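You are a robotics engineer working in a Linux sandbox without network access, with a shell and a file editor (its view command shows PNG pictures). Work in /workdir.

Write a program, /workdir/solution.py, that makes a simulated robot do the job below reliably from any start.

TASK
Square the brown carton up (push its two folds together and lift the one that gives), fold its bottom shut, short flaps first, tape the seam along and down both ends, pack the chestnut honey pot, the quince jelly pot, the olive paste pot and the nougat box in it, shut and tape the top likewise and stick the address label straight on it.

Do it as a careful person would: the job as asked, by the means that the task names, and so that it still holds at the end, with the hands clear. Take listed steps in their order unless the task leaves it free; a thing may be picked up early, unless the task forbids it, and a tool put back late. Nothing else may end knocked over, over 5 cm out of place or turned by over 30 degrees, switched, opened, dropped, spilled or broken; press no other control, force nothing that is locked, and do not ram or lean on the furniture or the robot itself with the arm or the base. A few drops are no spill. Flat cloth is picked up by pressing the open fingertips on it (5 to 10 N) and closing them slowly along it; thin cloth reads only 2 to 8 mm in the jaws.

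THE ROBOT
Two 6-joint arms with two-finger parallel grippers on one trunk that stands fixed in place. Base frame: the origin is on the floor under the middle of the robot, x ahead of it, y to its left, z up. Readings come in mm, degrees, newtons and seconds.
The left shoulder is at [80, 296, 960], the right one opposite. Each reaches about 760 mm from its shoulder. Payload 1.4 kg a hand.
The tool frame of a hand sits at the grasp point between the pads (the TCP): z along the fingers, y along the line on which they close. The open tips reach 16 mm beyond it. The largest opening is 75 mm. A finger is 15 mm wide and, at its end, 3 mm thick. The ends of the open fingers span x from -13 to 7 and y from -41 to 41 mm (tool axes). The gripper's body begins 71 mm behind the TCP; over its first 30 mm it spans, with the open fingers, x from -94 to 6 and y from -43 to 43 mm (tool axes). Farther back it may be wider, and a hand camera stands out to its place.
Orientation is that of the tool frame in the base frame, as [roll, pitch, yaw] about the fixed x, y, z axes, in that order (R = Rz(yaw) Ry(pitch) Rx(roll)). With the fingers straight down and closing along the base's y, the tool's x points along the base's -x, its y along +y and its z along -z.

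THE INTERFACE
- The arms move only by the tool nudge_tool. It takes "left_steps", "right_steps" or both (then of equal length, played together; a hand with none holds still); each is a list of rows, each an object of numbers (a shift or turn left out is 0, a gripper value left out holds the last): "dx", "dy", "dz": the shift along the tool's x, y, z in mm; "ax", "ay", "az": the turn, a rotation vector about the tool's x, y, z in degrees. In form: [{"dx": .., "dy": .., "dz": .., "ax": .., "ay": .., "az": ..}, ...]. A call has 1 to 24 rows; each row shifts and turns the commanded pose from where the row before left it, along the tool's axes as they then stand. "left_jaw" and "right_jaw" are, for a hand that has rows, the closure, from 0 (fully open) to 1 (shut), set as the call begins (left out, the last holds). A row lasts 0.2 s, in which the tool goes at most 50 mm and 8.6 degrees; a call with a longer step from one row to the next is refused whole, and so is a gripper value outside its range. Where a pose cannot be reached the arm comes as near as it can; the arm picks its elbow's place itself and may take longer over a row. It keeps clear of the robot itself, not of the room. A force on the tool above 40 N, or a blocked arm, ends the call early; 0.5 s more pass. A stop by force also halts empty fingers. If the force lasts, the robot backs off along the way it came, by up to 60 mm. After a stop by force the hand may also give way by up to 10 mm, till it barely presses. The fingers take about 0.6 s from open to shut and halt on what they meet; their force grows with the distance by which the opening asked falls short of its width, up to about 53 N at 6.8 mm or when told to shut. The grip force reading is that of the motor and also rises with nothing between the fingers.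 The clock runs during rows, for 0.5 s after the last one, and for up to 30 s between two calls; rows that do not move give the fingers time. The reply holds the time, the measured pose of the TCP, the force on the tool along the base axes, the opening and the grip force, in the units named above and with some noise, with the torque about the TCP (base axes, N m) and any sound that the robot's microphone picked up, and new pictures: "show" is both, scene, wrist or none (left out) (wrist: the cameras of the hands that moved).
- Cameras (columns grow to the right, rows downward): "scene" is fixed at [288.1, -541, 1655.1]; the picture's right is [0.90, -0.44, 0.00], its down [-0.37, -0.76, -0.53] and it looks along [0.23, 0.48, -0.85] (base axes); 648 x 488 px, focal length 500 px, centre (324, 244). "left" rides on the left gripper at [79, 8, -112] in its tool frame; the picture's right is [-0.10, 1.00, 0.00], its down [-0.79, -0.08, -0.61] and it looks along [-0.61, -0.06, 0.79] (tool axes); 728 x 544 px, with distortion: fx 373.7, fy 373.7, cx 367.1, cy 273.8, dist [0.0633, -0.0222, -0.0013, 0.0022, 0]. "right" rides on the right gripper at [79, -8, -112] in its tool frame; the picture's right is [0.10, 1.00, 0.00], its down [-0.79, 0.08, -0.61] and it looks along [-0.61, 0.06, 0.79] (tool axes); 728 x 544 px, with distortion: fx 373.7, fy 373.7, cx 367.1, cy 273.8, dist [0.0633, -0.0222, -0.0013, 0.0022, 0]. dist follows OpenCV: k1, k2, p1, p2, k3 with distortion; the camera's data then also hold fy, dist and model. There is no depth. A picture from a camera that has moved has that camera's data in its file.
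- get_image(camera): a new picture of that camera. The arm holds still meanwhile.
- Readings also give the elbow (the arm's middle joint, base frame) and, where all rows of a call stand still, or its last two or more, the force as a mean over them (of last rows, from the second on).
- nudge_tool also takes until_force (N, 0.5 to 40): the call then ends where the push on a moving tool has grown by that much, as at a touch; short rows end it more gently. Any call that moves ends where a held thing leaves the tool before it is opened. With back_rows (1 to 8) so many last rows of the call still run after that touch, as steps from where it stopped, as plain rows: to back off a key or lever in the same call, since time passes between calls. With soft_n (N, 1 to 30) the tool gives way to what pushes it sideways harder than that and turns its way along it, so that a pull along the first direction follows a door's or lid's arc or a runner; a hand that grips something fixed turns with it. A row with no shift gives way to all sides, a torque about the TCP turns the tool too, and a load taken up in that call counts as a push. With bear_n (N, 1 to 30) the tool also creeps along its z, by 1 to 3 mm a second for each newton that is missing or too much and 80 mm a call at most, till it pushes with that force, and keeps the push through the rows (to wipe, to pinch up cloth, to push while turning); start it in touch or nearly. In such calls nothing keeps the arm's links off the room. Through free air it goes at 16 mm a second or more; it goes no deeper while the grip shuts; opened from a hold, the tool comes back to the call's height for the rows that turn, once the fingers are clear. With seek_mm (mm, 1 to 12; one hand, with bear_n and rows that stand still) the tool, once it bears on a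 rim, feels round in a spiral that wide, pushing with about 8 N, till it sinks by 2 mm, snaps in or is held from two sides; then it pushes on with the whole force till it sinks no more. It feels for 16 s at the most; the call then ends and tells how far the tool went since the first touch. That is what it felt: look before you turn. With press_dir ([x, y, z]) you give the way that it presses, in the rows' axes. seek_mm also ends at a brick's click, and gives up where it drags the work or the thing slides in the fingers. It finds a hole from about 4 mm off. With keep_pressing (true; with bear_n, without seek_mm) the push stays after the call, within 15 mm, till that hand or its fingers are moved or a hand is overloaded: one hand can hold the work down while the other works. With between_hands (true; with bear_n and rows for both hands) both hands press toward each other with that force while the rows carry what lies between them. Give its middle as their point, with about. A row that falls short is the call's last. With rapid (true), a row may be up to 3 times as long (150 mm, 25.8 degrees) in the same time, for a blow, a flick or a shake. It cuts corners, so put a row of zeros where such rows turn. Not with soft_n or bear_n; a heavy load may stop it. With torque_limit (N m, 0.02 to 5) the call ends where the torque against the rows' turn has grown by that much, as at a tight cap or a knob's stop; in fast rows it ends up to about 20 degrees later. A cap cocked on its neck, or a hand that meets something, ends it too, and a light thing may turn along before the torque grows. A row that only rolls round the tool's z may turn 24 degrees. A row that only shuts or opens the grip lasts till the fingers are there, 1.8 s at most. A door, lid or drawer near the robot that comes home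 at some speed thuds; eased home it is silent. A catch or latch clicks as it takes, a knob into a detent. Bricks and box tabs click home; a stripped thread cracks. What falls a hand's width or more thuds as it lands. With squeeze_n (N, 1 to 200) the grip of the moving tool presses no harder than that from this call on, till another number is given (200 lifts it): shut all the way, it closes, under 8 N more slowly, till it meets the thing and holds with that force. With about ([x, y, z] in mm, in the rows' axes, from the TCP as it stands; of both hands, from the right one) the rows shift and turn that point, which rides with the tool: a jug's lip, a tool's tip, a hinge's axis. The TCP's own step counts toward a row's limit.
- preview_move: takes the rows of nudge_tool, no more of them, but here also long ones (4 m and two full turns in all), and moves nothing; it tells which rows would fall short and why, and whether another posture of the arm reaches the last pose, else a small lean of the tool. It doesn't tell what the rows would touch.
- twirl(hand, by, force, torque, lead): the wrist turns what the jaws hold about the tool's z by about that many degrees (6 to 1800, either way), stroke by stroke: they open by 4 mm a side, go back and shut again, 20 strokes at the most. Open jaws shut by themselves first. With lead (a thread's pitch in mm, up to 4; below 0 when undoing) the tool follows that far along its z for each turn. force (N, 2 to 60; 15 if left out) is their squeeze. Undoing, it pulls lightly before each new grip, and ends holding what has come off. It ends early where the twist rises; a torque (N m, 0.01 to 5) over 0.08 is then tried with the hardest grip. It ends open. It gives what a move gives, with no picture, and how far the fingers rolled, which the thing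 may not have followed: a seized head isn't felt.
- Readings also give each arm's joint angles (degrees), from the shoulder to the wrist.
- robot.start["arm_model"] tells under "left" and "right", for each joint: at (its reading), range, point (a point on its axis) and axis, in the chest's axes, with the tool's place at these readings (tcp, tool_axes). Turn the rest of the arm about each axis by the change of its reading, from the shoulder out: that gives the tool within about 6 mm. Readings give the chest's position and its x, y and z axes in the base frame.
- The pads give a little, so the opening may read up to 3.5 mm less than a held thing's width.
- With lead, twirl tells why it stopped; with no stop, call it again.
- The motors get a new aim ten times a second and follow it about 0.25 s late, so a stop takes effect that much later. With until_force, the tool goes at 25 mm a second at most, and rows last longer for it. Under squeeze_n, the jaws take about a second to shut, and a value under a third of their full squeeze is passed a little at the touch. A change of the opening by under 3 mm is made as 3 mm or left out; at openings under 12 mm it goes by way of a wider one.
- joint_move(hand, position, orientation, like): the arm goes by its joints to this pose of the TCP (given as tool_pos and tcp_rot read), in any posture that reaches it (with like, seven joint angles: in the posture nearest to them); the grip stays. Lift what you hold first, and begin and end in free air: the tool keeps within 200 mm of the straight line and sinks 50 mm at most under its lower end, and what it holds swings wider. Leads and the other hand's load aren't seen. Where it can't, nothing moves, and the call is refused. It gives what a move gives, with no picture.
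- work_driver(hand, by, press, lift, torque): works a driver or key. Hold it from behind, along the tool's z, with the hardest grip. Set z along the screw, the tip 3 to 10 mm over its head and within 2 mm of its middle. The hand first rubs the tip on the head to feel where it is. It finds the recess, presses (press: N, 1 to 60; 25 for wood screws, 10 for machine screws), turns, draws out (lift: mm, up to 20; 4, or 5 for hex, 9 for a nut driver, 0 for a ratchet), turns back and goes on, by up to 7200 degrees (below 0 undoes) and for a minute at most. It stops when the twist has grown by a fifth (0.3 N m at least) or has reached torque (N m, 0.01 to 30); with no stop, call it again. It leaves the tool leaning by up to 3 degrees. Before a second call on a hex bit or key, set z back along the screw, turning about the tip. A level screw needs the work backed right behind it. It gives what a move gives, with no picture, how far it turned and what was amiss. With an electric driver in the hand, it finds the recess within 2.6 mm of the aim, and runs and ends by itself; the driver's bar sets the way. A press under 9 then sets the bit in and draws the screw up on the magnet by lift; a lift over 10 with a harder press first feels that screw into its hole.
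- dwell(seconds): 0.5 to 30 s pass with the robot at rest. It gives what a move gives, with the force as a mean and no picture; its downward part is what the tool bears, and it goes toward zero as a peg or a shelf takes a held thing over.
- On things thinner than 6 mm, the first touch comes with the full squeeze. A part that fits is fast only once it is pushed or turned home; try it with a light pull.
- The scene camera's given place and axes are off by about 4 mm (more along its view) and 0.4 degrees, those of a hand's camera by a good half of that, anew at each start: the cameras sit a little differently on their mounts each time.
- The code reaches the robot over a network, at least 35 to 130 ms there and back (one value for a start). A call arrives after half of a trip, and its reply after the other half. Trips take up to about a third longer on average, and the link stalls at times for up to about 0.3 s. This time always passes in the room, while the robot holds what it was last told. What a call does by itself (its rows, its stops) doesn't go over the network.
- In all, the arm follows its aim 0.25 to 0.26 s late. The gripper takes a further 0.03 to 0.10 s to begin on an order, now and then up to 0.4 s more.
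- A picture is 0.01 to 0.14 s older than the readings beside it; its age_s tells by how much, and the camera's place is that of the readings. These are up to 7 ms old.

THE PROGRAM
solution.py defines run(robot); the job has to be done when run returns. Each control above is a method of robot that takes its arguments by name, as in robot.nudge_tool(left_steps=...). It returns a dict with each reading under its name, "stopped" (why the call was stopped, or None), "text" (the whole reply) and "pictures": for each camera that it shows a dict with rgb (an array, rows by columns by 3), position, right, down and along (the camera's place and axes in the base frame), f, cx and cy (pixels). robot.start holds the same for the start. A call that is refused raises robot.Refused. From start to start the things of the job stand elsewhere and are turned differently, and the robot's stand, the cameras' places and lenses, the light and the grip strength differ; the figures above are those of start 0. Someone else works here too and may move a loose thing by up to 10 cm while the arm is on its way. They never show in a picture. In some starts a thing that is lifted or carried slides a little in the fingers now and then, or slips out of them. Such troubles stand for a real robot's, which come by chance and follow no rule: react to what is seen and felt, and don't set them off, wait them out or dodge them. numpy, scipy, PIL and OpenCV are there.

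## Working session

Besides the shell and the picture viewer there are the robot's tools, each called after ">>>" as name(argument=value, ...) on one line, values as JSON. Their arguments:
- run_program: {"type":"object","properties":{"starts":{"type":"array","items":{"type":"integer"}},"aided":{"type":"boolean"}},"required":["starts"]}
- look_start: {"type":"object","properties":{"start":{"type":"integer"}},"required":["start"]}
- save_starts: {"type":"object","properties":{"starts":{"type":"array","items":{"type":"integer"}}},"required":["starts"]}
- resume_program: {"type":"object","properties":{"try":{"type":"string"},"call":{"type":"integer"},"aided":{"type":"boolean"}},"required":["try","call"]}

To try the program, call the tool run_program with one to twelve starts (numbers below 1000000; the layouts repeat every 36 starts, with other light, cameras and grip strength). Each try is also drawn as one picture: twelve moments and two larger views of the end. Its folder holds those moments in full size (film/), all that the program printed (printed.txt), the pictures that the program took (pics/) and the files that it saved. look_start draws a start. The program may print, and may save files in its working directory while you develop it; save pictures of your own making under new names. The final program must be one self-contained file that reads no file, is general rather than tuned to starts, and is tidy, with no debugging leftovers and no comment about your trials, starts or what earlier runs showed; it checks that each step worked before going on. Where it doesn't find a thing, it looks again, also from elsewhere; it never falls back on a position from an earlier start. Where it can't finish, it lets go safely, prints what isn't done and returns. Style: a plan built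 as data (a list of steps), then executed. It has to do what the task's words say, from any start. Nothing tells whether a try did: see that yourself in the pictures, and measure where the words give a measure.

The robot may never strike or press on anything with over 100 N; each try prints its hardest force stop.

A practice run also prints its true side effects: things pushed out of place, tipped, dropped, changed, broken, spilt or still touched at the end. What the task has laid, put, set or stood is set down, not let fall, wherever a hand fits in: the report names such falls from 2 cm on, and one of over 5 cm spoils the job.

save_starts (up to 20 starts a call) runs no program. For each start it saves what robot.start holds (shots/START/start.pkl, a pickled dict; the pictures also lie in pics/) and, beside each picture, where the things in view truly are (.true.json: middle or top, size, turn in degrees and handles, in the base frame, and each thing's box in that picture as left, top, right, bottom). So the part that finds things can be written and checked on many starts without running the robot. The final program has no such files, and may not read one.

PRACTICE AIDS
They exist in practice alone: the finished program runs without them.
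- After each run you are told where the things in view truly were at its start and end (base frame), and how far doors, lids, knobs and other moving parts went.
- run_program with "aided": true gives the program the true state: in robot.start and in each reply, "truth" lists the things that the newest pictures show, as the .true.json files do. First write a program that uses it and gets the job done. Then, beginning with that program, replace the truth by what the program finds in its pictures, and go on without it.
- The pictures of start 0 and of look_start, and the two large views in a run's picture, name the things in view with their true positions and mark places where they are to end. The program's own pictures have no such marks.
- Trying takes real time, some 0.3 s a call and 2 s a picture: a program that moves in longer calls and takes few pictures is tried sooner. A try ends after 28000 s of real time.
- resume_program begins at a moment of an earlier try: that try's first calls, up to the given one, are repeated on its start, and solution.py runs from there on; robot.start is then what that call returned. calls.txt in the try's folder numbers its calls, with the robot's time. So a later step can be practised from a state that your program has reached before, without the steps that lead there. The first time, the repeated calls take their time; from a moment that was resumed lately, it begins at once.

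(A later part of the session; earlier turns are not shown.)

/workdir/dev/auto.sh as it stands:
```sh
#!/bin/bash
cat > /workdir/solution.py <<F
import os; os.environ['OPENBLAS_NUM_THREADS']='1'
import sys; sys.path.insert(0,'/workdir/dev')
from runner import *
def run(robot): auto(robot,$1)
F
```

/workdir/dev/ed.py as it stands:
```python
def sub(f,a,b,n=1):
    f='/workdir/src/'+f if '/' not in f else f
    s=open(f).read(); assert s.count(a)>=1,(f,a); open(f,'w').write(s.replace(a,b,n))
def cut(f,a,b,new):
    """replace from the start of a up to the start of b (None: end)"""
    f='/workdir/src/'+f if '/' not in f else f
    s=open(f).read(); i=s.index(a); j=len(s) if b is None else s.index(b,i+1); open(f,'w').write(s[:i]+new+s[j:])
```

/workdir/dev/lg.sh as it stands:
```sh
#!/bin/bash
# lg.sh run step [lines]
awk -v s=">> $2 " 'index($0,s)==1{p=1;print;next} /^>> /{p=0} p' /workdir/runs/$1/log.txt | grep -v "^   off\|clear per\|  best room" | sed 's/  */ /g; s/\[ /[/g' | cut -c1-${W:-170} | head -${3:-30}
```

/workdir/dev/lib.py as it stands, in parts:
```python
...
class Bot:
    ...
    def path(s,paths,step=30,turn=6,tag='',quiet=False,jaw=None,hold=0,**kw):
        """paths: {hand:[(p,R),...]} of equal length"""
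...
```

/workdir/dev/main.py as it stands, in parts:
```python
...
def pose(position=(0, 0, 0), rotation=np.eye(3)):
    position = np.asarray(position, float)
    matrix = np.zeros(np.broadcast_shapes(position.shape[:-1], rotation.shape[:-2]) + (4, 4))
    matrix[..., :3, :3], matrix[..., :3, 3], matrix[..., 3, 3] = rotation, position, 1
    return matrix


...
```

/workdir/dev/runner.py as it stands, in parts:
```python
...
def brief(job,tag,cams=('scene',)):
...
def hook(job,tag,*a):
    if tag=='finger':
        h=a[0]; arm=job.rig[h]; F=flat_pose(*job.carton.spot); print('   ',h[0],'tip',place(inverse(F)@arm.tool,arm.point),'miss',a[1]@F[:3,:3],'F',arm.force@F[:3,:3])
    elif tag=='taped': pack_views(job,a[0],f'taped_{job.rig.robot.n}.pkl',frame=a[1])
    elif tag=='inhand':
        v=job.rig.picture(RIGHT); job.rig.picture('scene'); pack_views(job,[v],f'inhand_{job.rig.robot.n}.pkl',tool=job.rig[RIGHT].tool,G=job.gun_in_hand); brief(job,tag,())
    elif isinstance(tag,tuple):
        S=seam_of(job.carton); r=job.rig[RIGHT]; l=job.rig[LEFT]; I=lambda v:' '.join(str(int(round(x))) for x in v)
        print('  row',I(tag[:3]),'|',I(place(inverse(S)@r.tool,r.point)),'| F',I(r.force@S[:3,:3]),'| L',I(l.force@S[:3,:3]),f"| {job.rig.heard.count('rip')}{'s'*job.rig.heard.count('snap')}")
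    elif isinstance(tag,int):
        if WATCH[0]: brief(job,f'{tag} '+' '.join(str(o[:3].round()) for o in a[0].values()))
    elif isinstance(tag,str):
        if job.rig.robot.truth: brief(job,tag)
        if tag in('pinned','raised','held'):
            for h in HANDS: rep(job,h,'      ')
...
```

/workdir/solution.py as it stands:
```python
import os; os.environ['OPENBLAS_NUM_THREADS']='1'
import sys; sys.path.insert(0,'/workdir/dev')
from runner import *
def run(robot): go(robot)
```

```bash
cd /workdir; cat > dev/issues.sh <<'E'
#!/bin/bash
for d in /workdir/runs/$1_*; do echo "# $(basename $d)"; awk '/^>> /{s=$2} /RETRY|STOP|out of reach|thud/{print s": "$0}' $d/log.txt | sed 's/  */ /g; s/out of reach, approached as far as the arm can: row [0-9]* //; s/; the commanded pose.*//; s/the arm would meet//' | cut -c1-${W:-130}; done
E
chmod +x dev/issues.sh; dev/issues.sh 092
```

```text
# 092_start107
10: STOP#454 stopped in row 5 (right hand): the arm was blocked
10: RETRY stopped in row 5 (right hand): the arm was blocked
13: STOP#570 stopped in row 6 (left hand): the held thing left the tool
13: RETRY stopped in row 6 (left hand): the held thing left the tool
14: RETRY the left hand has no room at [428. 269. 842.]
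# 092_start118
3: RETRY the carton has stayed flat
3: RETRY the carton has stayed flat
3: RETRY the carton has stayed flat
3: RETRY the carton has stayed flat
# 092_start138
9: #384 right hand (row 9:  the other arm; short by 3.0 mm and 1.0 degrees)
# 092_start78
3: STOP#143 stopped in row 5 (right hand): the held thing left the tool
3: STOP#152 stopped in row 1 (right hand): the held thing left the tool
4: RETRY the flap is not in the fingers
21: #851 right hand (row 3:  the robot's body; short by 4.0 mm and 0.0 degrees)
21: #855 right hand (row 1:  the robot's body; short by 6.0 mm and 3.0 degrees)
21: #858 right hand (row 2:  the robot's body; short by 5.0 mm and 2.0 degrees)
21: #861 right hand (row 2:  the robot's body; short by 3.0 mm and 2.0 degrees)
21: #864 right hand (row 2:  the robot's body; short by 5.0 mm and 2.0 degrees)
21: #867 right hand (row 2:  the robot's body; short by 5.0 mm and 2.0 degrees)
21: #870 right hand (row 2:  the robot's body; short by 4.0 mm and 2.0 degrees)
21: #873 right hand (row 2:  the robot's body; short by 4.0 mm and 2.0 degrees)
21: #876 right hand (row 2:  the robot's body; short by 5.0 mm and 3.0 degrees)
21: #879 right hand (row 2:  the robot's body; short by 5.0 mm and 2.0 degrees)
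21: #882 right hand (row 2:  the robot's body; short by 5.0 mm and 2.0 degrees)
21: #885 right hand (row 2:  the robot's body; short by 5.0 mm and 2.0 degrees)
21: #888 right hand (row 2:  the robot's body; short by 5.0 mm and 2.0 degrees)
21: #891 right hand (row 2:  the robot's body; short by 4.0 mm and 2.0 degrees)
21: #894 right hand (row 2:  the robot's body; short by 5.0 mm and 3.0 degrees)
21: #897 right hand (row 2:  the robot's body; short by 5.0 mm and 3.0 degrees)
21: #900 right hand (row 2:  the robot's body; short by 4.0 mm and 2.0 degrees)
21: #903 right hand (row 2:  the robot's body; short by 5.0 mm and 2.0 degrees)
21: #906 right hand (row 2:  the robot's body; short by 4.0 mm and 2.0 degrees)
21: #909 right hand (row 2:  the robot's body; short by 4.0 mm and 2.0 degrees)
21: #912 right hand (row 2:  the robot's body; short by 5.0 mm and 3.0 degrees)
21: #915 right hand (row 2:  the robot's body; short by 5.0 mm and 3.0 degrees)
21: #918 right hand (row 2:  the robot's body; short by 5.0 mm and 3.0 degrees)
21: #921 right hand (row 2:  the robot's body; short by 4.0 mm and 2.0 degrees)
21: #924 right hand (row 2:  the robot's body; short by 5.0 mm and 3.0 degrees)
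21: #927 right hand (row 2:  the robot's body; short by 5.0 mm and 3.0 degrees)
21: #930 right hand (row 2:  the robot's body; short by 4.0 mm and 2.0 degrees)
21: #933 right hand (row 2:  the robot's body; short by 5.0 mm and 2.0 degrees)
21: #936 right hand (row 2:  the robot's body; short by 4.0 mm and 2.0 degrees)
21: #939 right hand (row 2:  the robot's body; short by 4.0 mm and 2.0 degrees)
21: #942 right hand (row 2:  the robot's body; short by 5.0 mm and 3.0 degrees)
21: #945 right hand (row 2:  the robot's body; short by 5.0 mm and 2.0 degrees)
21: #948 right hand (row 2:  the robot's body; short by 5.0 mm and 3.0 degrees)
21: #951 right hand (row 2:  the robot's body; short by 4.0 mm and 2.0 degrees)
21: #954 right hand (row 2:  the robot's body; short by 5.0 mm and 3.0 degrees)
21: #957 right hand (row 2:  the robot's body; short by 4.0 mm and 2.0 degrees)
21: #960 right hand (row 2:  the robot's body; short by 5.0 mm and 3.0 degrees)
21: #963 right hand (row 2:  the robot's body; short by 4.0 mm and 2.0 degrees)
21: #966 right hand (row 2:  the robot's body; short by 4.0 mm and 2.0 degrees)
21: #969 right hand (row 2:  the robot's body; short by 4.0 mm and 2.0 degrees)
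21: #972 right hand (row 2:  the robot's body; short by 5.0 mm and 3.0 degrees)
21: #975 right hand (row 2:  the robot's body; short by 4.0 mm and 2.0 degrees)
21: #978 right hand (row 2:  the robot's body; short by 4.0 mm and 2.0 degrees)
21: #981 right hand (row 2:  the robot's body; short by 5.0 mm and 3.0 degrees)
21: #984 right hand (row 2:  the robot's body; short by 5.0 mm and 3.0 degrees)
21: #987 right hand (row 2:  the robot's body; short by 5.0 mm and 3.0 degrees)
21: #990 right hand (row 2:  the robot's body; short by 5.0 mm and 3.0 degrees)
21: #993 right hand (row 2:  the robot's body; short by 4.0 mm and 2.0 degrees)
21: #996 right hand (row 2:  the robot's body; short by 5.0 mm and 3.0 degrees)
21: #999 right hand (row 2:  the robot's body; short by 4.0 mm and 2.0 degrees)
21: #1002 right hand (row 2:  the robot's body; short by 5.0 mm and 3.0 degrees)
21: #1005 right hand (row 2:  the robot's body; short by 4.0 mm and 2.0 degrees)
21: #1008 right hand (row 2:  the robot's body; short by 4.0 mm and 2.0 degrees)
21: #1011 right hand (row 2:  the robot's body; short by 4.0 mm and 2.0 degrees)
21: #1014 right hand (row 2:  the robot's body; short by 4.0 mm and 2.0 degrees)
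21: #1017 right hand (row 2:  the robot's body; short by 5.0 mm and 3.0 degrees)
21: #1020 right hand (row 2:  the robot's body; short by 5.0 mm and 3.0 degrees)
21: #1023 right hand (row 2:  the robot's body; short by 5.0 mm and 2.0 degrees)
21: #1026 right hand (row 2:  the robot's body; short by 5.0 mm and 2.0 degrees)
21: #1029 right hand (row 2:  the robot's body; short by 4.0 mm and 2.0 degrees)
21: #1032 right hand (row 2:  the robot's body; short by 5.0 mm and 3.0 degrees)
21: #1035 right hand (row 2:  the robot's body; short by 4.0 mm and 2.0 degrees)
21: #1038 right hand (row 2:  the robot's body; short by 4.0 mm and 2.0 degrees)
21: #1041 right hand (row 2:  the robot's body; short by 5.0 mm and 3.0 degrees)
21: #1044 right hand (row 2:  the robot's body; short by 4.0 mm and 2.0 degrees)
21: #1047 right hand (row 2:  the robot's body; short by 5.0 mm and 3.0 degrees)
21: #1050 right hand (row 2:  the robot's body; short by 4.0 mm and 2.0 degrees)
21: #1053 right hand (row 2:  the robot's body; short by 5.0 mm and 3.0 degrees)
21: #1056 right hand (row 2:  the robot's body; short by 4.0 mm and 2.0 degrees)
21: #1059 right hand (row 2:  the robot's body; short by 5.0 mm and 3.0 degrees)
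21: #1062 right hand (row 2:  the robot's body; short by 5.0 mm and 2.0 degrees)
21: #1065 right hand (row 2:  the robot's body; short by 4.0 mm and 2.0 degrees)
21: #1068 right hand (row 2:  the robot's body; short by 5.0 mm and 3.0 degrees)
21: #1071 right hand (row 2:  the robot's body; short by 5.0 mm and 3.0 degrees)
21: #1074 right hand (row 2:  the robot's body; short by 4.0 mm and 2.0 degrees)
21: #1077 right hand (row 2:  the robot's body; short by 4.0 mm and 2.0 degrees)
21: #1080 right hand (row 2:  the robot's body; short by 5.0 mm and 3.0 degrees)
21: #1083 right hand (row 2:  the robot's body; short by 5.0 mm and 2.0 degrees)
21: #1086 right hand (row 2:  the robot's body; short by 4.0 mm and 2.0 degrees)
21: #1089 right hand (row 2:  the robot's body; short by 5.0 mm and 3.0 degrees)
21: #1092 right hand (row 2:  the robot's body; short by 5.0 mm and 3.0 degrees)
21: #1095 right hand (row 2:  the robot's body; short by 4.0 mm and 2.0 degrees)
21: #1098 right hand (row 2:  the robot's body; short by 4.0 mm and 2.0 degrees)
21: #1101 right hand (row 2:  the robot's body; short by 4.0 mm and 2.0 degrees)
21: #1104 right hand (row 2:  the robot's body; short by 5.0 mm and 3.0 degrees)
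21: #1107 right hand (row 2:  the robot's body; short by 5.0 mm and 2.0 degrees)
21: #1110 right hand (row 2:  the robot's body; short by 4.0 mm and 2.0 degrees)
21: #1113 right hand (row 2:  the robot's body; short by 5.0 mm and 3.0 degrees)
21: #1116 right hand (row 2:  the robot's body; short by 5.0 mm and 2.0 degrees)
21: #1119 right hand (row 2:  the robot's body; short by 4.0 mm and 2.0 degrees)
21: #1122 right hand (row 2:  the robot's body; short by 5.0 mm and 3.0 degrees)
21: #1125 right hand (row 2:  the robot's body; short by 4.0 mm and 2.0 degrees)
21: #1128 right hand (row 2:  the robot's body; short by 5.0 mm and 3.0 degrees)
21: #1131 right hand (row 2:  the robot's body; short by 4.0 mm and 2.0 degrees)
21: #1134 right hand (row 2:  the robot's body; short by 5.0 mm and 3.0 degrees)
21: #1137 right hand (row 2:  the robot's body; short by 4.0 mm and 2.0 degrees)
21: #1140 right hand (row 2:  the robot's body; short by 5.0 mm and 3.0 degrees)
21: #1143 right hand (row 2:  the robot's body; short by 4.0 mm and 2.0 degrees)
21: #1146 right hand (row 2:  the robot's body; short by 5.0 mm and 3.0 degrees)
21: #1149 right hand (row 2:  the robot's body; short by 5.0 mm and 2.0 degrees)
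21: #1152 right hand (row 2:  the robot's body; short by 5.0 mm and 3.0 degrees)
21: #1155 right hand (row 2:  the robot's body; short by 5.0 mm and 2.0 degrees)
21: #1158 right hand (row 2:  the robot's body; short by 4.0 mm and 2.0 degrees)
21: #1161 right hand (row 2:  the robot's body; short by 6.0 mm and 3.0 degrees)
21: #1164 right hand (row 2:  the robot's body; short by 4.0 mm and 2.0 degrees)
21: #1167 right hand (row 2:  the robot's body; short by 5.0 mm and 3.0 degrees)
21: #1170 right hand (row 2:  the robot's body; short by 4.0 mm and 2.0 degrees)
21: #1173 right hand (row 2:  the robot's body; short by 4.0 mm and 2.0 degrees)
21: #1176 right hand (row 2:  the robot's body; short by 4.0 mm and 2.0 degrees)
21: #1179 right hand (row 2:  the robot's body; short by 4.0 mm and 2.0 degrees)
21: #1182 right hand (row 2:  the robot's body; short by 5.0 mm and 3.0 degrees)
21: #1185 right hand (row 2:  the robot's body; short by 5.0 mm and 2.0 degrees)
21: #1188 right hand (row 2:  the robot's body; short by 4.0 mm and 2.0 degrees)
21: #1191 right hand (row 2:  the robot's body; short by 4.0 mm and 2.0 degrees)
21: #1194 right hand (row 2:  the robot's body; short by 4.0 mm and 2.0 degrees)
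21: #1197 right hand (row 2:  the robot's body; short by 4.0 mm and 2.0 degrees)
21: #1200 right hand (row 2:  the robot's body; short by 4.0 mm and 2.0 degrees)
21: #1203 right hand (row 2:  the robot's body; short by 4.0 mm and 2.0 degrees)
21: #1206 right hand (row 2:  the robot's body; short by 4.0 mm and 2.0 degrees)
21: #1209 right hand (row 2:  the robot's body; short by 4.0 mm and 2.0 degrees)
21: #1212 right hand (row 2:  the robot's body; short by 4.0 mm and 2.0 degrees)
21: #1215 right hand (row 2:  the robot's body; short by 4.0 mm and 2.0 degrees)
21: #1218 right hand (row 2:  the robot's body; short by 5.0 mm and 3.0 degrees)
21: #1221 right hand (row 2:  the robot's body; short by 4.0 mm and 2.0 degrees)
21: #1224 right hand (row 2:  the robot's body; short by 4.0 mm and 2.0 degrees)
21: #1227 right hand (row 2:  the robot's body; short by 5.0 mm and 3.0 degrees)
21: #1230 right hand (row 2:  the robot's body; short by 4.0 mm and 2.0 degrees)
21: #1233 right hand (row 2:  the robot's body; short by 4.0 mm and 2.0 degrees)
21: #1236 right hand (row 2:  the robot's body; short by 5.0 mm and 3.0 degrees)
21: #1239 right hand (row 2:  the robot's body; short by 4.0 mm and 2.0 degrees)
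21: #1242 right hand (row 2:  the robot's body; short by 4.0 mm and 2.0 degrees)
21: #1245 right hand (row 2:  the robot's body; short by 4.0 mm and 2.0 degrees)
21: #1248 right hand (row 2:  the robot's body; short by 5.0 mm and 3.0 degrees)
21: #1251 right hand (row 2:  the robot's body; short by 5.0 mm and 3.0 degrees)
21: #1254 right hand (row 2:  the robot's body; short by 4.0 mm and 2.0 degrees)
21: #1257 right hand (row 2:  the robot's body; short by 5.0 mm and 3.0 degrees)
21: #1260 right hand (row 2:  the robot's body; short by 4.0 mm and 2.0 degrees)
21: #1263 right hand (row 2:  the robot's body; short by 4.0 mm and 2.0 degrees)
21: #1266 right hand (row 2:  the robot's body; short by 4.0 mm and 2.0 degrees)
21: #1269 right hand (row 2:  the robot's body; short by 4.0 mm and 2.0 degrees)
21: #1272 right hand (row 2:  the robot's body; short by 4.0 mm and 2.0 degrees)
21: #1275 right hand (row 2:  the robot's body; short by 4.0 mm and 2.0 degrees)
21: #1278 right hand (row 2:  the robot's body; short by 4.0 mm and 2.0 degrees)
21: #1281 right hand (row 2:  the robot's body; short by 4.0 mm and 2.0 degrees)
21: #1284 right hand (row 2:  the robot's body; short by 4.0 mm and 2.0 degrees)
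21: #1287 right hand (row 2:  the robot's body; short by 4.0 mm and 2.0 degrees)
21: #1290 right hand (row 2:  the robot's body; short by 4.0 mm and 2.0 degrees)
21: #1293 right hand (row 2:  the robot's body; short by 4.0 mm and 2.0 degrees)
21: #1296 right hand (row 2:  the robot's body; short by 5.0 mm and 3.0 degrees)
21: #1299 right hand (row 2:  the robot's body; short by 4.0 mm and 2.0 degrees)
21: #1302 right hand (row 2:  the robot's body; short by 4.0 mm and 2.0 degrees)
21: #1305 right hand (row 2:  the robot's body; short by 5.0 mm and 3.0 degrees)
21: #1308 right hand (row 2:  the robot's body; short by 4.0 mm and 2.0 degrees)
21: #1311 right hand (row 2:  the robot's body; short by 4.0 mm and 2.0 degrees)
21: #1314 right hand (row 2:  the robot's body; short by 4.0 mm and 2.0 degrees)
21: #1317 right hand (row 2:  the robot's body; short by 4.0 mm and 2.0 degrees)
21: #1320 right hand (row 2:  the robot's body; short by 4.0 mm and 2.0 degrees)
21: #1323 right hand (row 2:  the robot's body; short by 4.0 mm and 2.0 degrees)
21: #1326 right hand (row 2:  the robot's body; short by 5.0 mm and 3.0 degrees)
21: #1329 right hand (row 2:  the robot's body; short by 5.0 mm and 3.0 degrees)
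21: #1332 right hand (row 2:  the robot's body; short by 4.0 mm and 2.0 degrees)
21: #1335 right hand (row 2:  the robot's body; short by 4.0 mm and 2.0 degrees)
21: #1338 right hand (row 2:  the robot's body; short by 4.0 mm and 2.0 degrees)
21: #1341 right hand (row 2:  the robot's body; short by 4.0 mm and 2.0 degrees)
21: #1344 right hand (row 2:  the robot's body; short by 4.0 mm and 2.0 degrees)
21: #1347 right hand (row 2:  the robot's body; short by 4.0 mm and 2.0 degrees)
21: #1350 right hand (row 2:  the robot's body; short by 4.0 mm and 2.0 degrees)
21: #1353 right hand (row 2:  the robot's body; short by 4.0 mm and 2.0 degrees)
21: #1356 right hand (row 2:  the robot's body; short by 4.0 mm and 2.0 degrees)
21: #1359 right hand (row 2:  the robot's body; short by 4.0 mm and 2.0 degrees)
21: #1362 right hand (row 2:  the robot's body; short by 4.0 mm and 2.0 degrees)
21: #1365 right hand (row 2:  the robot's body; short by 4.0 mm and 2.0 degrees)
21: #1368 right hand (row 2:  the robot's body; short by 4.0 mm and 2.0 degrees)
21: #1371 right hand (row 2:  the robot's body; short by 4.0 mm and 2.0 degrees)
21: #1374 right hand (row 2:  the robot's body; short by 4.0 mm and 2.0 degrees)
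21: #1377 right hand (row 2:  the robot's body; short by 4.0 mm and 2.0 degrees)
21: #1380 right hand (row 2:  the robot's body; short by 4.0 mm and 2.0 degrees)
21: #1383 right hand (row 2:  the robot's body; short by 4.0 mm and 2.0 degrees)
21: #1386 right hand (row 2:  the robot's body; short by 4.0 mm and 2.0 degrees)
21: #1389 right hand (row 2:  the robot's body; short by 4.0 mm and 2.0 degrees)
21: #1392 right hand (row 2:  the robot's body; short by 5.0 mm and 3.0 degrees)
21: #1395 right hand (row 2:  the robot's body; short by 3.0 mm and 2.0 degrees)
21: #1398 right hand (row 2:  the robot's body; short by 5.0 mm and 2.0 degrees)
21: #1401 right hand (row 2:  the robot's body; short by 5.0 mm and 3.0 degrees)
21: #1404 right hand (row 2:  the robot's body; short by 4.0 mm and 2.0 degrees)
21: #1407 right hand (row 2:  the robot's body; short by 4.0 mm and 2.0 degrees)
21: #1410 right hand (row 2:  the robot's body; short by 4.0 mm and 2.0 degrees)
21: #1413 right hand (row 2:  the robot's body; short by 4.0 mm and 2.0 degrees)
21: #1416 right hand (row 2:  the robot's body; short by 4.0 mm and 2.0 degrees)
21: #1419 right hand (row 2:  the robot's body; short by 4.0 mm and 2.0 degrees)
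21: #1422 right hand (row 2:  the robot's body; short by 4.0 mm and 2.0 degrees)
21: #1425 right hand (row 2:  the robot's body; short by 4.0 mm and 2.0 degrees)
21: #1428 right hand (row 2:  the robot's body; short by 4.0 mm and 2.0 degrees)
21: #1431 right hand (row 2:  the robot's body; short by 4.0 mm and 2.0 degrees)
21: #1434 right hand (row 2:  the robot's body; short by 4.0 mm and 2.0 degrees)
21: #1437 right hand (row 2:  the robot's body; short by 4.0 mm and 2.0 degrees)
21: #1440 right hand (row 2:  the robot's body; short by 4.0 mm and 2.0 degrees)
21: #1443 right hand (row 2:  the robot's body; short by 4.0 mm and 2.0 degrees)
21: #1446 right hand (row 2:  the robot's body; short by 4.0 mm and 2.0 degrees)
21: #1449 right hand (row 2:  the robot's body; short by 4.0 mm and 2.0 degrees)
21: #1452 right hand (row 2:  the robot's body; short by 4.0 mm and 2.0 degrees)
21: #1455 right hand (row 2:  the robot's body; short by 4.0 mm and 2.0 degrees)
21: #1458 right hand (row 2:  the robot's body; short by 4.0 mm and 2.0 degrees)
21: #1461 right hand (row 2:  the robot's body; short by 4.0 mm and 2.0 degrees)
21: #1464 right hand (row 2:  the robot's body; short by 4.0 mm and 2.0 degrees)
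21: #1467 right hand (row 2:  the robot's body; short by 4.0 mm and 2.0 degrees)
21: #1470 right hand (row 2:  the robot's body; short by 4.0 mm and 2.0 degrees)
21: #1473 right hand (row 2:  the robot's body; short by 4.0 mm and 2.0 degrees)
21: #1476 right hand (row 2:  the robot's body; short by 4.0 mm and 2.0 degrees)
21: #1479 right hand (row 2:  the robot's body; short by 4.0 mm and 2.0 degrees)
21: #1482 right hand (row 2:  the robot's body; short by 4.0 mm and 2.0 degrees)
21: #1485 right hand (row 2:  the robot's body; short by 4.0 mm and 2.0 degrees)
21: #1488 right hand (row 2:  the robot's body; short by 4.0 mm and 2.0 degrees)
21: #1491 right hand (row 2:  the robot's body; short by 4.0 mm and 2.0 degrees)
21: #1494 right hand (row 2:  the robot's body; short by 4.0 mm and 2.0 degrees)
21: #1497 right hand (row 2:  the robot's body; short by 4.0 mm and 2.0 degrees)
21: #1500 right hand (row 2:  the robot's body; short by 4.0 mm and 2.0 degrees)
21: #1503 right hand (row 2:  the robot's body; short by 4.0 mm and 2.0 degrees)
21: #1506 right hand (row 2:  the robot's body; short by 4.0 mm and 2.0 degrees)
21: #1509 right hand (row 2:  the robot's body; short by 4.0 mm and 2.0 degrees)
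21: #1512 right hand (row 2:  the robot's body; short by 4.0 mm and 2.0 degrees)
21: #1515 right hand (row 2:  the robot's body; short by 4.0 mm and 2.0 degrees)
21: #1518 right hand (row 2:  the robot's body; short by 4.0 mm and 2.0 degrees)
21: #1521 right hand (row 2:  the robot's body; short by 4.0 mm and 2.0 degrees)
21: #1524 right hand (row 2:  the robot's body; short by 4.0 mm and 2.0 degrees)
21: #1527 right hand (row 2:  the robot's body; short by 4.0 mm and 2.0 degrees)
21: #1530 right hand (row 2:  the robot's body; short by 4.0 mm and 2.0 degrees)
21: #1533 right hand (row 2:  the robot's body; short by 4.0 mm and 2.0 degrees)
21: #1536 right hand (row 2:  the robot's body; short by 4.0 mm and 2.0 degrees)
21: #1539 right hand (row 2:  the robot's body; short by 4.0 mm and 2.0 degrees)
21: #1542 right hand (row 2:  the robot's body; short by 4.0 mm and 2.0 degrees)
21: #1545 right hand (row 2:  the robot's body; short by 4.0 mm and 2.0 degrees)
21: #1548 right hand (row 2:  the robot's body; short by 4.0 mm and 2.0 degrees)
21: #1551 right hand (row 2:  the robot's body; short by 4.0 mm and 2.0 degrees)
21: #1554 right hand (row 2:  the robot's body; short by 4.0 mm and 2.0 degrees)
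21: #1557 right hand (row 2:  the robot's body; short by 4.0 mm and 2.0 degrees)
21: #1560 right hand (row 2:  the robot's body; short by 4.0 mm and 2.0 degrees)
21: #1563 right hand (row 2:  the robot's body; short by 4.0 mm and 2.0 degrees)
21: #1566 right hand (row 2:  the robot's body; short by 4.0 mm and 2.0 degrees)
21: #1569 right hand (row 2:  the robot's body; short by 4.0 mm and 2.0 degrees)
21: #1572 right hand (row 2:  the robot's body; short by 4.0 mm and 2.0 degrees)
21: #1575 right hand (row 2:  the robot's body; short by 4.0 mm and 2.0 degrees)
21: #1578 right hand (row 2:  the robot's body; short by 4.0 mm and 2.0 degrees)
21: #1581 right hand (row 2:  the robot's body; short by 4.0 mm and 2.0 degrees)
21: #1584 right hand (row 2:  the robot's body; short by 4.0 mm and 2.0 degrees)
21: #1587 right hand (row 2:  the robot's body; short by 4.0 mm and 2.0 degrees)
21: #1590 right hand (row 2:  the robot's body; short by 4.0 mm and 2.0 degrees)
21: #1593 right hand (row 2:  the robot's body; short by 4.0 mm and 2.0 degrees)
21: #1596 right hand (row 2:  the robot's body; short by 4.0 mm and 2.0 degrees)
21: #1599 right hand (row 2:  the robot's body; short by 4.0 mm and 2.0 degrees)
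21: #1602 right hand (row 2:  the robot's body; short by 5.0 mm and 3.0 degrees)
21: #1605 right hand (row 2:  the robot's body; short by 4.0 mm and 2.0 degrees)
21: #1608 right hand (row 2:  the robot's body; short by 5.0 mm and 3.0 degrees)
21: #1611 right hand (row 2:  the robot's body; short by 4.0 mm and 2.0 degrees)
21: #1614 right hand (row 2:  the robot's body; short by 4.0 mm and 2.0 degrees)
21: #1617 right hand (row 2:  the robot's body; short by 4.0 mm and 2.0 degrees)
21: #1620 right hand (row 2:  the robot's body; short by 4.0 mm and 2.0 degrees)
21: #1623 right hand (row 2:  the robot's body; short by 4.0 mm and 2.0 degrees)
21: #1626 right hand (row 2:  the robot's body; short by 4.0 mm and 2.0 degrees)
21: #1629 right hand (row 2:  the robot's body; short by 4.0 mm and 2.0 degrees)
21: #1632 right hand (row 2:  the robot's body; short by 4.0 mm and 2.0 degrees)
21: #1635 right hand (row 2:  the robot's body; short by 4.0 mm and 2.0 degrees)
21: #1638 right hand (row 2:  the robot's body; short by 4.0 mm and 2.0 degrees)
21: #1641 right hand (row 2:  the robot's body; short by 4.0 mm and 2.0 degrees)
21: #1644 right hand (row 2:  the robot's body; short by 4.0 mm and 2.0 degrees)
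21: #1647 right hand (row 2:  the robot's body; short by 4.0 mm and 2.0 degrees)
21: #1650 right hand (row 2:  the robot's body; short by 4.0 mm and 2.0 degrees)
21: #1653 right hand (row 2:  the robot's body; short by 4.0 mm and 2.0 degrees)
21: #1656 right hand (row 2:  the robot's body; short by 4.0 mm and 2.0 degrees)
21: #1659 right hand (row 2:  the robot's body; short by 4.0 mm and 2.0 degrees)
21: #1662 right hand (row 2:  the robot's body; short by 4.0 mm and 2.0 degrees)
21: #1665 right hand (row 2:  the robot's body; short by 4.0 mm and 2.0 degrees)
21: #1668 right hand (row 2:  the robot's body; short by 4.0 mm and 2.0 degrees)
21: #1671 right hand (row 2:  the robot's body; short by 4.0 mm and 2.0 degrees)
21: #1674 right hand (row 2:  the robot's body; short by 4.0 mm and 2.0 degrees)
21: #1677 right hand (row 2:  the robot's body; short by 4.0 mm and 2.0 degrees)
21: #1680 right hand (row 2:  the robot's body; short by 4.0 mm and 2.0 degrees)
21: #1683 right hand (row 2:  the robot's body; short by 4.0 mm and 2.0 degrees)
21: #1686 right hand (row 2:  the robot's body; short by 4.0 mm and 2.0 degrees)
21: #1689 right hand (row 2:  the robot's body; short by 4.0 mm and 2.0 degrees)
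21: #1692 right hand (row 2:  the robot's body; short by 4.0 mm and 2.0 degrees)
21: #1695 right hand (row 2:  the robot's body; short by 4.0 mm and 2.0 degrees)
21: #1698 right hand (row 2:  the robot's body; short by 4.0 mm and 2.0 degrees)
21: #1701 right hand (row 2:  the robot's body; short by 5.0 mm and 3.0 degrees)
21: #1704 right hand (row 2:  the robot's body; short by 4.0 mm and 2.0 degrees)
21: #1707 right hand (row 2:  the robot's body; short by 3.0 mm and 2.0 degrees)
21: #1710 right hand (row 2:  the robot's body; short by 3.0 mm and 2.0 degrees)
21: #1713 right hand (row 2:  the robot's body; short by 3.0 mm and 2.0 degrees)
21: #1716 right hand (row 2:  the robot's body; short by 4.0 mm and 2.0 degrees)
21: #1719 right hand (row 2:  the robot's body; short by 4.0 mm and 2.0 degrees)
21: #1722 right hand (row 2:  the robot's body; short by 4.0 mm and 2.0 degrees)
21: #1725 right hand (row 2:  the robot's body; short by 4.0 mm and 2.0 degrees)
21: #1728 right hand (row 2:  the robot's body; short by 4.0 mm and 2.0 degrees)
21: #1731 right hand (row 3:  the robot's body; short by 10.0 mm and 5.0 degrees)
21: #1734 right hand (row 3:  the robot's body; short by 6.0 mm and 3.0 degrees)
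# 092_start91
3: #134 left hand (row 3:  the other arm; short by 4.0 mm and 1.0 degrees)
3: #137 left hand (row 2:  the other arm; short by 11.0 mm and 2.0 degrees)
3: #140 left hand (row 2:  the other arm; short by 18.0 mm and 4.0 degrees)
3: RETRY an arm has fallen short
5: RETRY no clear way for the left hand
5: RETRY the left hand has no room at [ 220. -132. 821.]
5: RETRY no clear way for the left hand
5: RETRY no clear way for the left hand
# 092_start96
3: STOP#171 stopped in row 18 (right hand): the held thing left the tool
11: RETRY the left hand has no room at [ 352. -108. 926.]
11: RETRY the left hand has no room at [ 314. -130. 914.]
11: RETRY the left hand has no room at [ 372. -113. 921.]
11: RETRY the left hand has no room at [ 419. -109. 922.]
```

```bash
cd /workdir; sed -i "s#| cut -c1-#| awk '{k=\$0; gsub(/[0-9. -]+/,\"\",k); k=\$1 k; if(++n[k]<=2) print}' | cut -c1-#" dev/issues.sh; dev/issues.sh 092 | wc -l; W=150 dev/lg.sh 092_start118 3 45 | sed 's/\.[0-9]*//g; s/miss/m/' | awk '/ tip /{printf "%s |", $0; next} {print}' | sed 's/ [lr] tip//g'
```

```text
28
>> 3 square the carton up 316s
 [-139 -121 9] m [-0 0 0 ] F [-2 4 2] | [-136 -120 0] m [1 -0 0] F [-5 5 5] | [-127 -119 2] m [-1 -1 1 ] F [-7 5 0] | [-124 -120 21] m [-3 -0 -6] F [-4 -1 -5] | [-120 -119 37] m [-3 -1 -6] F [-5 -0 -6 ] | [-111 -117 53 ] m [-3 -3 -4] F [-6 -1 -4] | [-91 -118 72 ] m [-9 -2 -7] F [-9 6 0] | [-71 -118 80] m [-11 -2 -4] F [-9 6 -0] | [-134 -128 51] m [-4 7 5] F [2 -5 -1] | [pinned] #205 bB-33 fB-0 lB0 C[437,-27,722] y-98 t0 lw2 bT-1 fT1 lT-1
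 l p[304 -86 731] lag[-22 7 -27 ] [-0 8 0] F[-5 -0 25] w0 q[69 56 87 24 114 -32]
 r p[253 -388 1014 ] lag[-3 -0 -3] [-0 0 0] F[1 -0 1] w0 q[-25 -15 109 72 90 1]
 [-89 -276 15] m [-3 -3 -5] F [3 -10 19] | [-88 -270 9] m [-4 -3 -8 ] F [5 -14 30] | [-82 -260 10] m [-10 -9 -8] F [7 -19 25] | [-81 -259 17] m [-11 -9 0] F [7 -9 1 ] | [-97 -257 44] m [4 -6 0] F [5 -8 -4] | [-113 -252 81] m [20 3 -1] F [-0 -10 -2] | [-100 -208 124] m [7 -15 -12] F [-2 0 0] | [-96 -180 139] m [3 -11 -3 ] F [-3 0 0] | [-94 -149 148] m [2 -5 2] F [-3 -0 1] | [-87 -109 151] m [-4 -6 3] F [1 -0 -0] | [-92 -60 146] m [0 -8 0] F [1 0 -0] | [raised] #220 bB-31 fB-0 lB0 rB0 C[441,-26,722] y-99 t0 lw2 bT-1 fT1
 l p[307 -85 731] lag[-25 6 -27] [-0 8 -0 ] F[-2 0 23] w0 q[69 56 87 24 115 -32]
 r p[340 -71 886] lag[2 0 -1] [-0 -0 -0] F[1 0 -0] w30 q[16 29 108 39 42 34]
 #231 v2 fit [435 -20 -8] o3 B[-1 0 -31 1] T[1 0 0 0] q0/118
RETRY the carton has stayed flat
 #239 v3 fit [437 -21 -8] o2 B[0 0 -32 1] T[2 0 0 4] q0/205
 WHY right reach 1000 of 2500 per pt [1259 1275 1175 1195 1086]
 gaps [23 3 39 9 50] z [7 44 -89] [-4 77 -63] [(3, 'gun', 2, 'pt', 1, 'ball', 47), (5, 'gun', 1, 'pt', 1, 'ball', 49), (9, 'other
 WHY right reach 948 of 2500 per pt [1221 1239 1153 1159 1049]
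 gaps [24 5 38 6 49] z [14 50 -85] [-5 78 -61] [(6, 'gun', 2, 'pt', 1, 'ball', 47), (7, 'other', [3, 27, 10]), (10, 'gun', 1, 'p
right [15 9 17] [333 -184 893] [84 -4 -53 ] [10 8 -99 ]
slide [438 -23 -8] [443 -24 -3 ] 43
left [27 24 0] [420 38 747 ] [0 -0 -100 ] [0 -0 -100 ]
right [44 20 0 ] [415 -241 747 ] [0 -0 -100] [0 -0 -100]
 WHY right reach 1063 of 2500 per pt [1288 1291 1224 1231 1128]
 gaps [28 5 38 11 47] z [13 52 -84] [-5 81 -57] [(5, 'gun', 2, 'pt', 1, 'ball', 49), (11, 'gun', 1, 'pt', 1, 'ball', 51), (11, 'o
 WHY right reach 1031 of 2500 per pt [1265 1270 1210 1203 1093]
 gaps [29 7 37 6 44] z [15 52 -84 ] [-3 74 -66] [(6, 'other', [3, 27, 8]), (7, 'gun', 2, 'pt', 1, 'ball', 49), (13, 'gun', 1, 'pt'
 [pinned] #271 bB-32 fB-0 lB0 rB0 lw2 bT-1 fT1 lT-1
 l p[313 -99 730] lag[-21 4 -28] [-0 7 0 ] F[-4 -1 24] w0 q[69 60 78 29 117 -26]
 r p[251 -392 1012] lag[-0 2 -2 ] [0 0 -0] F[1 0 0] w0 q[-25 -15 110 72 90 -1]
```

```bash
cd /workdir; grep "^== 2" runs/092_start118/log.txt; python - <<'E'
import sys; sys.path.insert(0,'/workdir/dev')
from ed import *
sub('/workdir/dev/runner.py',"""'F',arm.force@F[:3,:3])
""","""'F',arm.force@F[:3,:3])
        if WATCH[0] and h==RIGHT:
            brief(job,'w',('scene',RIGHT)); WATCH[0]+=1
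            if WATCH[0]>8: raise SystemError
""")
E
dev/auto.sh "('092_start118',2,4)"; sed -i 's/^def run/WATCH[0]=1\ndef run/' solution.py
```

```text
== 2 call 171 t289.5
```

```bash
cd /workdir && cat solution.py | head -20 && wc -l src/*.py && cat /tmp/m.py
```

```text
import os; os.environ['OPENBLAS_NUM_THREADS']='1'
import sys; sys.path.insert(0,'/workdir/dev')
from runner import *
WATCH[0]=1
def run(robot): auto(robot,('092_start118',2,4))
   318 src/a_geom.py
   232 src/b_vision.py
   425 src/c_rig.py
   197 src/d_carton.py
   161 src/d_things.py
   281 src/e_job.py
   253 src/f_square.py
   266 src/g_flaps.py
   131 src/h_goods.py
   188 src/i_tape.py
    79 src/j_label.py
    38 src/k_run.py
  2569 total
import sys,cv2,numpy as np,glob
# m.py out run:pic[:x0,y0,x1,y1] ...
ims=[]
for a in sys.argv[1:]:
    r,p,*c=a.split(':'); im=cv2.imread(glob.glob(f'/workdir/runs/{r}/pics/{p}*.png')[0] if '/' not in p else f'/workdir/runs/{r}/{p}')
    if c: x0,y0,x1,y1=map(int,c[0].split(',')); im=im[y0:y1,x0:x1]
    ims.append(cv2.resize(im,(560,420),interpolation=cv2.INTER_CUBIC))
n=2 if len(ims) in(2,4) else min(3,len(ims)); ims+=[ims[0]*0]*(-len(ims)%n)
cv2.imwrite('/workdir/v/m.png',np.vstack([np.hstack(ims[i:i+n]) for i in range(0,len(ims),n)]))
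```

>>> resume_program(try="092_start118", call=171, aided=true)

```text
start 118: the program ran to its end; ended at 357 s after 64 calls; force stops 0; side effects: pacco front bottom is still touched; pacco back bottom is still touched; picture: runs/093_start118/film.png
truly, at the start (base frame, mm): brown carton middle [374.0, -22.0, 722.0], turned -91.0 degrees; chestnut honey pot middle [293.0, 144.0, 753.0], turned 111.0 degrees; brown carton inside top [329.0, -22.0, 803.0], turned -91.0 degrees; quince jelly pot middle [207.0, 88.0, 753.0], turned -74.0 degrees; olive paste pot middle [396.0, 371.0, 753.0], turned -18.0 degrees; nougat box middle [235.0, 240.0, 755.0], turned -56.0 degrees; address label middle [481.0, 178.0, 795.0], turned -78.0 degrees; brown carton left bottom flap middle [287.0, 9.0, 728.0], turned to 0.0 degrees (shut 90.0, open 0.0); brown carton front bottom flap middle [283.0, -21.0, 722.0], turned to 0.0 degrees (shut 90.0, open 0.0); brown carton left wall middle [375.0, 8.0, 728.0], turned to 2.0 degrees (shut 90.0, open 0.0); brown carton back bottom flap middle [280.0, -181.0, 731.0], turned to 0.0 degrees (shut 90.0, open 0.0); brown carton back wall middle [371.0, -182.0, 731.0], turned to 178.0 degrees (shut 90.0, open 0.0); brown carton right bottom flap middle [283.0, -211.0, 725.0], turned to -0.0 degrees (shut 90.0, open 0.0); label feeder middle [506.0, 184.0, 757.0], turned -78.0 degrees; brown carton left top flap middle [462.0, 6.0, 728.0], turned to 0.0 degrees (shut 90.0, open 0.0); brown carton right wall middle [370.0, -213.0, 725.0], turned to 2.0 degrees (shut 90.0, open 0.0)
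truly, at the end (base frame, mm): brown carton middle [444.0, -26.0, 722.0], turned -99.0 degrees; chestnut honey pot middle [382.0, 479.0, 753.0], turned -64.0 degrees; brown carton inside top [400.0, -19.0, 804.0], turned -99.0 degrees; quince jelly pot middle [479.0, 437.0, 753.0], turned -117.0 degrees; olive paste pot middle [396.0, 371.0, 753.0], turned -18.0 degrees; nougat box middle [235.0, 240.0, 755.0], turned -56.0 degrees; address label middle [481.0, 178.0, 795.0], turned -78.0 degrees; brown carton back bottom flap middle [335.0, -171.0, 751.0], turned to -29.6 degrees (shut 90.0, open 0.0); brown carton front bottom flap middle [354.0, -12.0, 722.0], turned to -0.1 degrees (shut 90.0, open 0.0); brown carton right bottom flap middle [329.0, -200.0, 725.0], turned to 0.1 degrees (shut 90.0, open 0.0); brown carton left bottom flap middle [362.0, 17.0, 728.0], turned to 0.0 degrees (shut 90.0, open 0.0); brown carton back wall middle [420.0, -184.0, 731.0], turned to 178.0 degrees (shut 90.0, open 0.0); brown carton right wall middle [415.0, -214.0, 725.0], turned to 2.0 degrees (shut 90.0, open 0.0); brown carton left wall middle [449.0, 4.0, 728.0], turned to 2.0 degrees (shut 90.0, open 0.0); brown carton back top flap middle [510.0, -198.0, 732.0], turned to -1.1 degrees (shut 90.0, open 0.0); brown carton front top flap middle [534.0, -40.0, 723.0], turned to 1.1 degrees (shut 90.0, open 0.0)
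truly, parts that move: brown carton left bottom flap turns from 90 (shut) to 0 (open) degrees: 0 at the start, 0 to 0 on the way, 0 at the end; brown carton front bottom flap turns from 90 (shut) to 0 (open) degrees: 0 at the start, -0.2 to 0.2 on the way, -0.1 at the end; brown carton left wall turns from 90 (shut) to 0 (open) degrees: 2 at the start, 2 to 17.2 on the way, 2 at the end; brown carton back bottom flap turns from 90 (shut) to 0 (open) degrees: 0 at the start, -69.3 to 0 on the way, -29.6 at the end; brown carton back wall turns from 90 (shut) to 0 (open) degrees: 178 at the start, 162.9 to 178 on the way, 178 at the end; brown carton right bottom flap turns from 90 (shut) to 0 (open) degrees: -0 at the start, -0 to 0.1 on the way, 0.1 at the end; brown carton left top flap turns from 90 (shut) to 0 (open) degrees: 0 at the start, -1.2 to 0 on the way, -1.1 at the end; brown carton right wall turns from 90 (shut) to 0 (open) degrees: 2 at the start, 2 to 2.2 on the way, 2 at the end
('092_start118', 2, 4) 289.5 289.9
3 square the carton up: SystemError() @attempt/square_up/lead_finger/hook 95s cpu2
```

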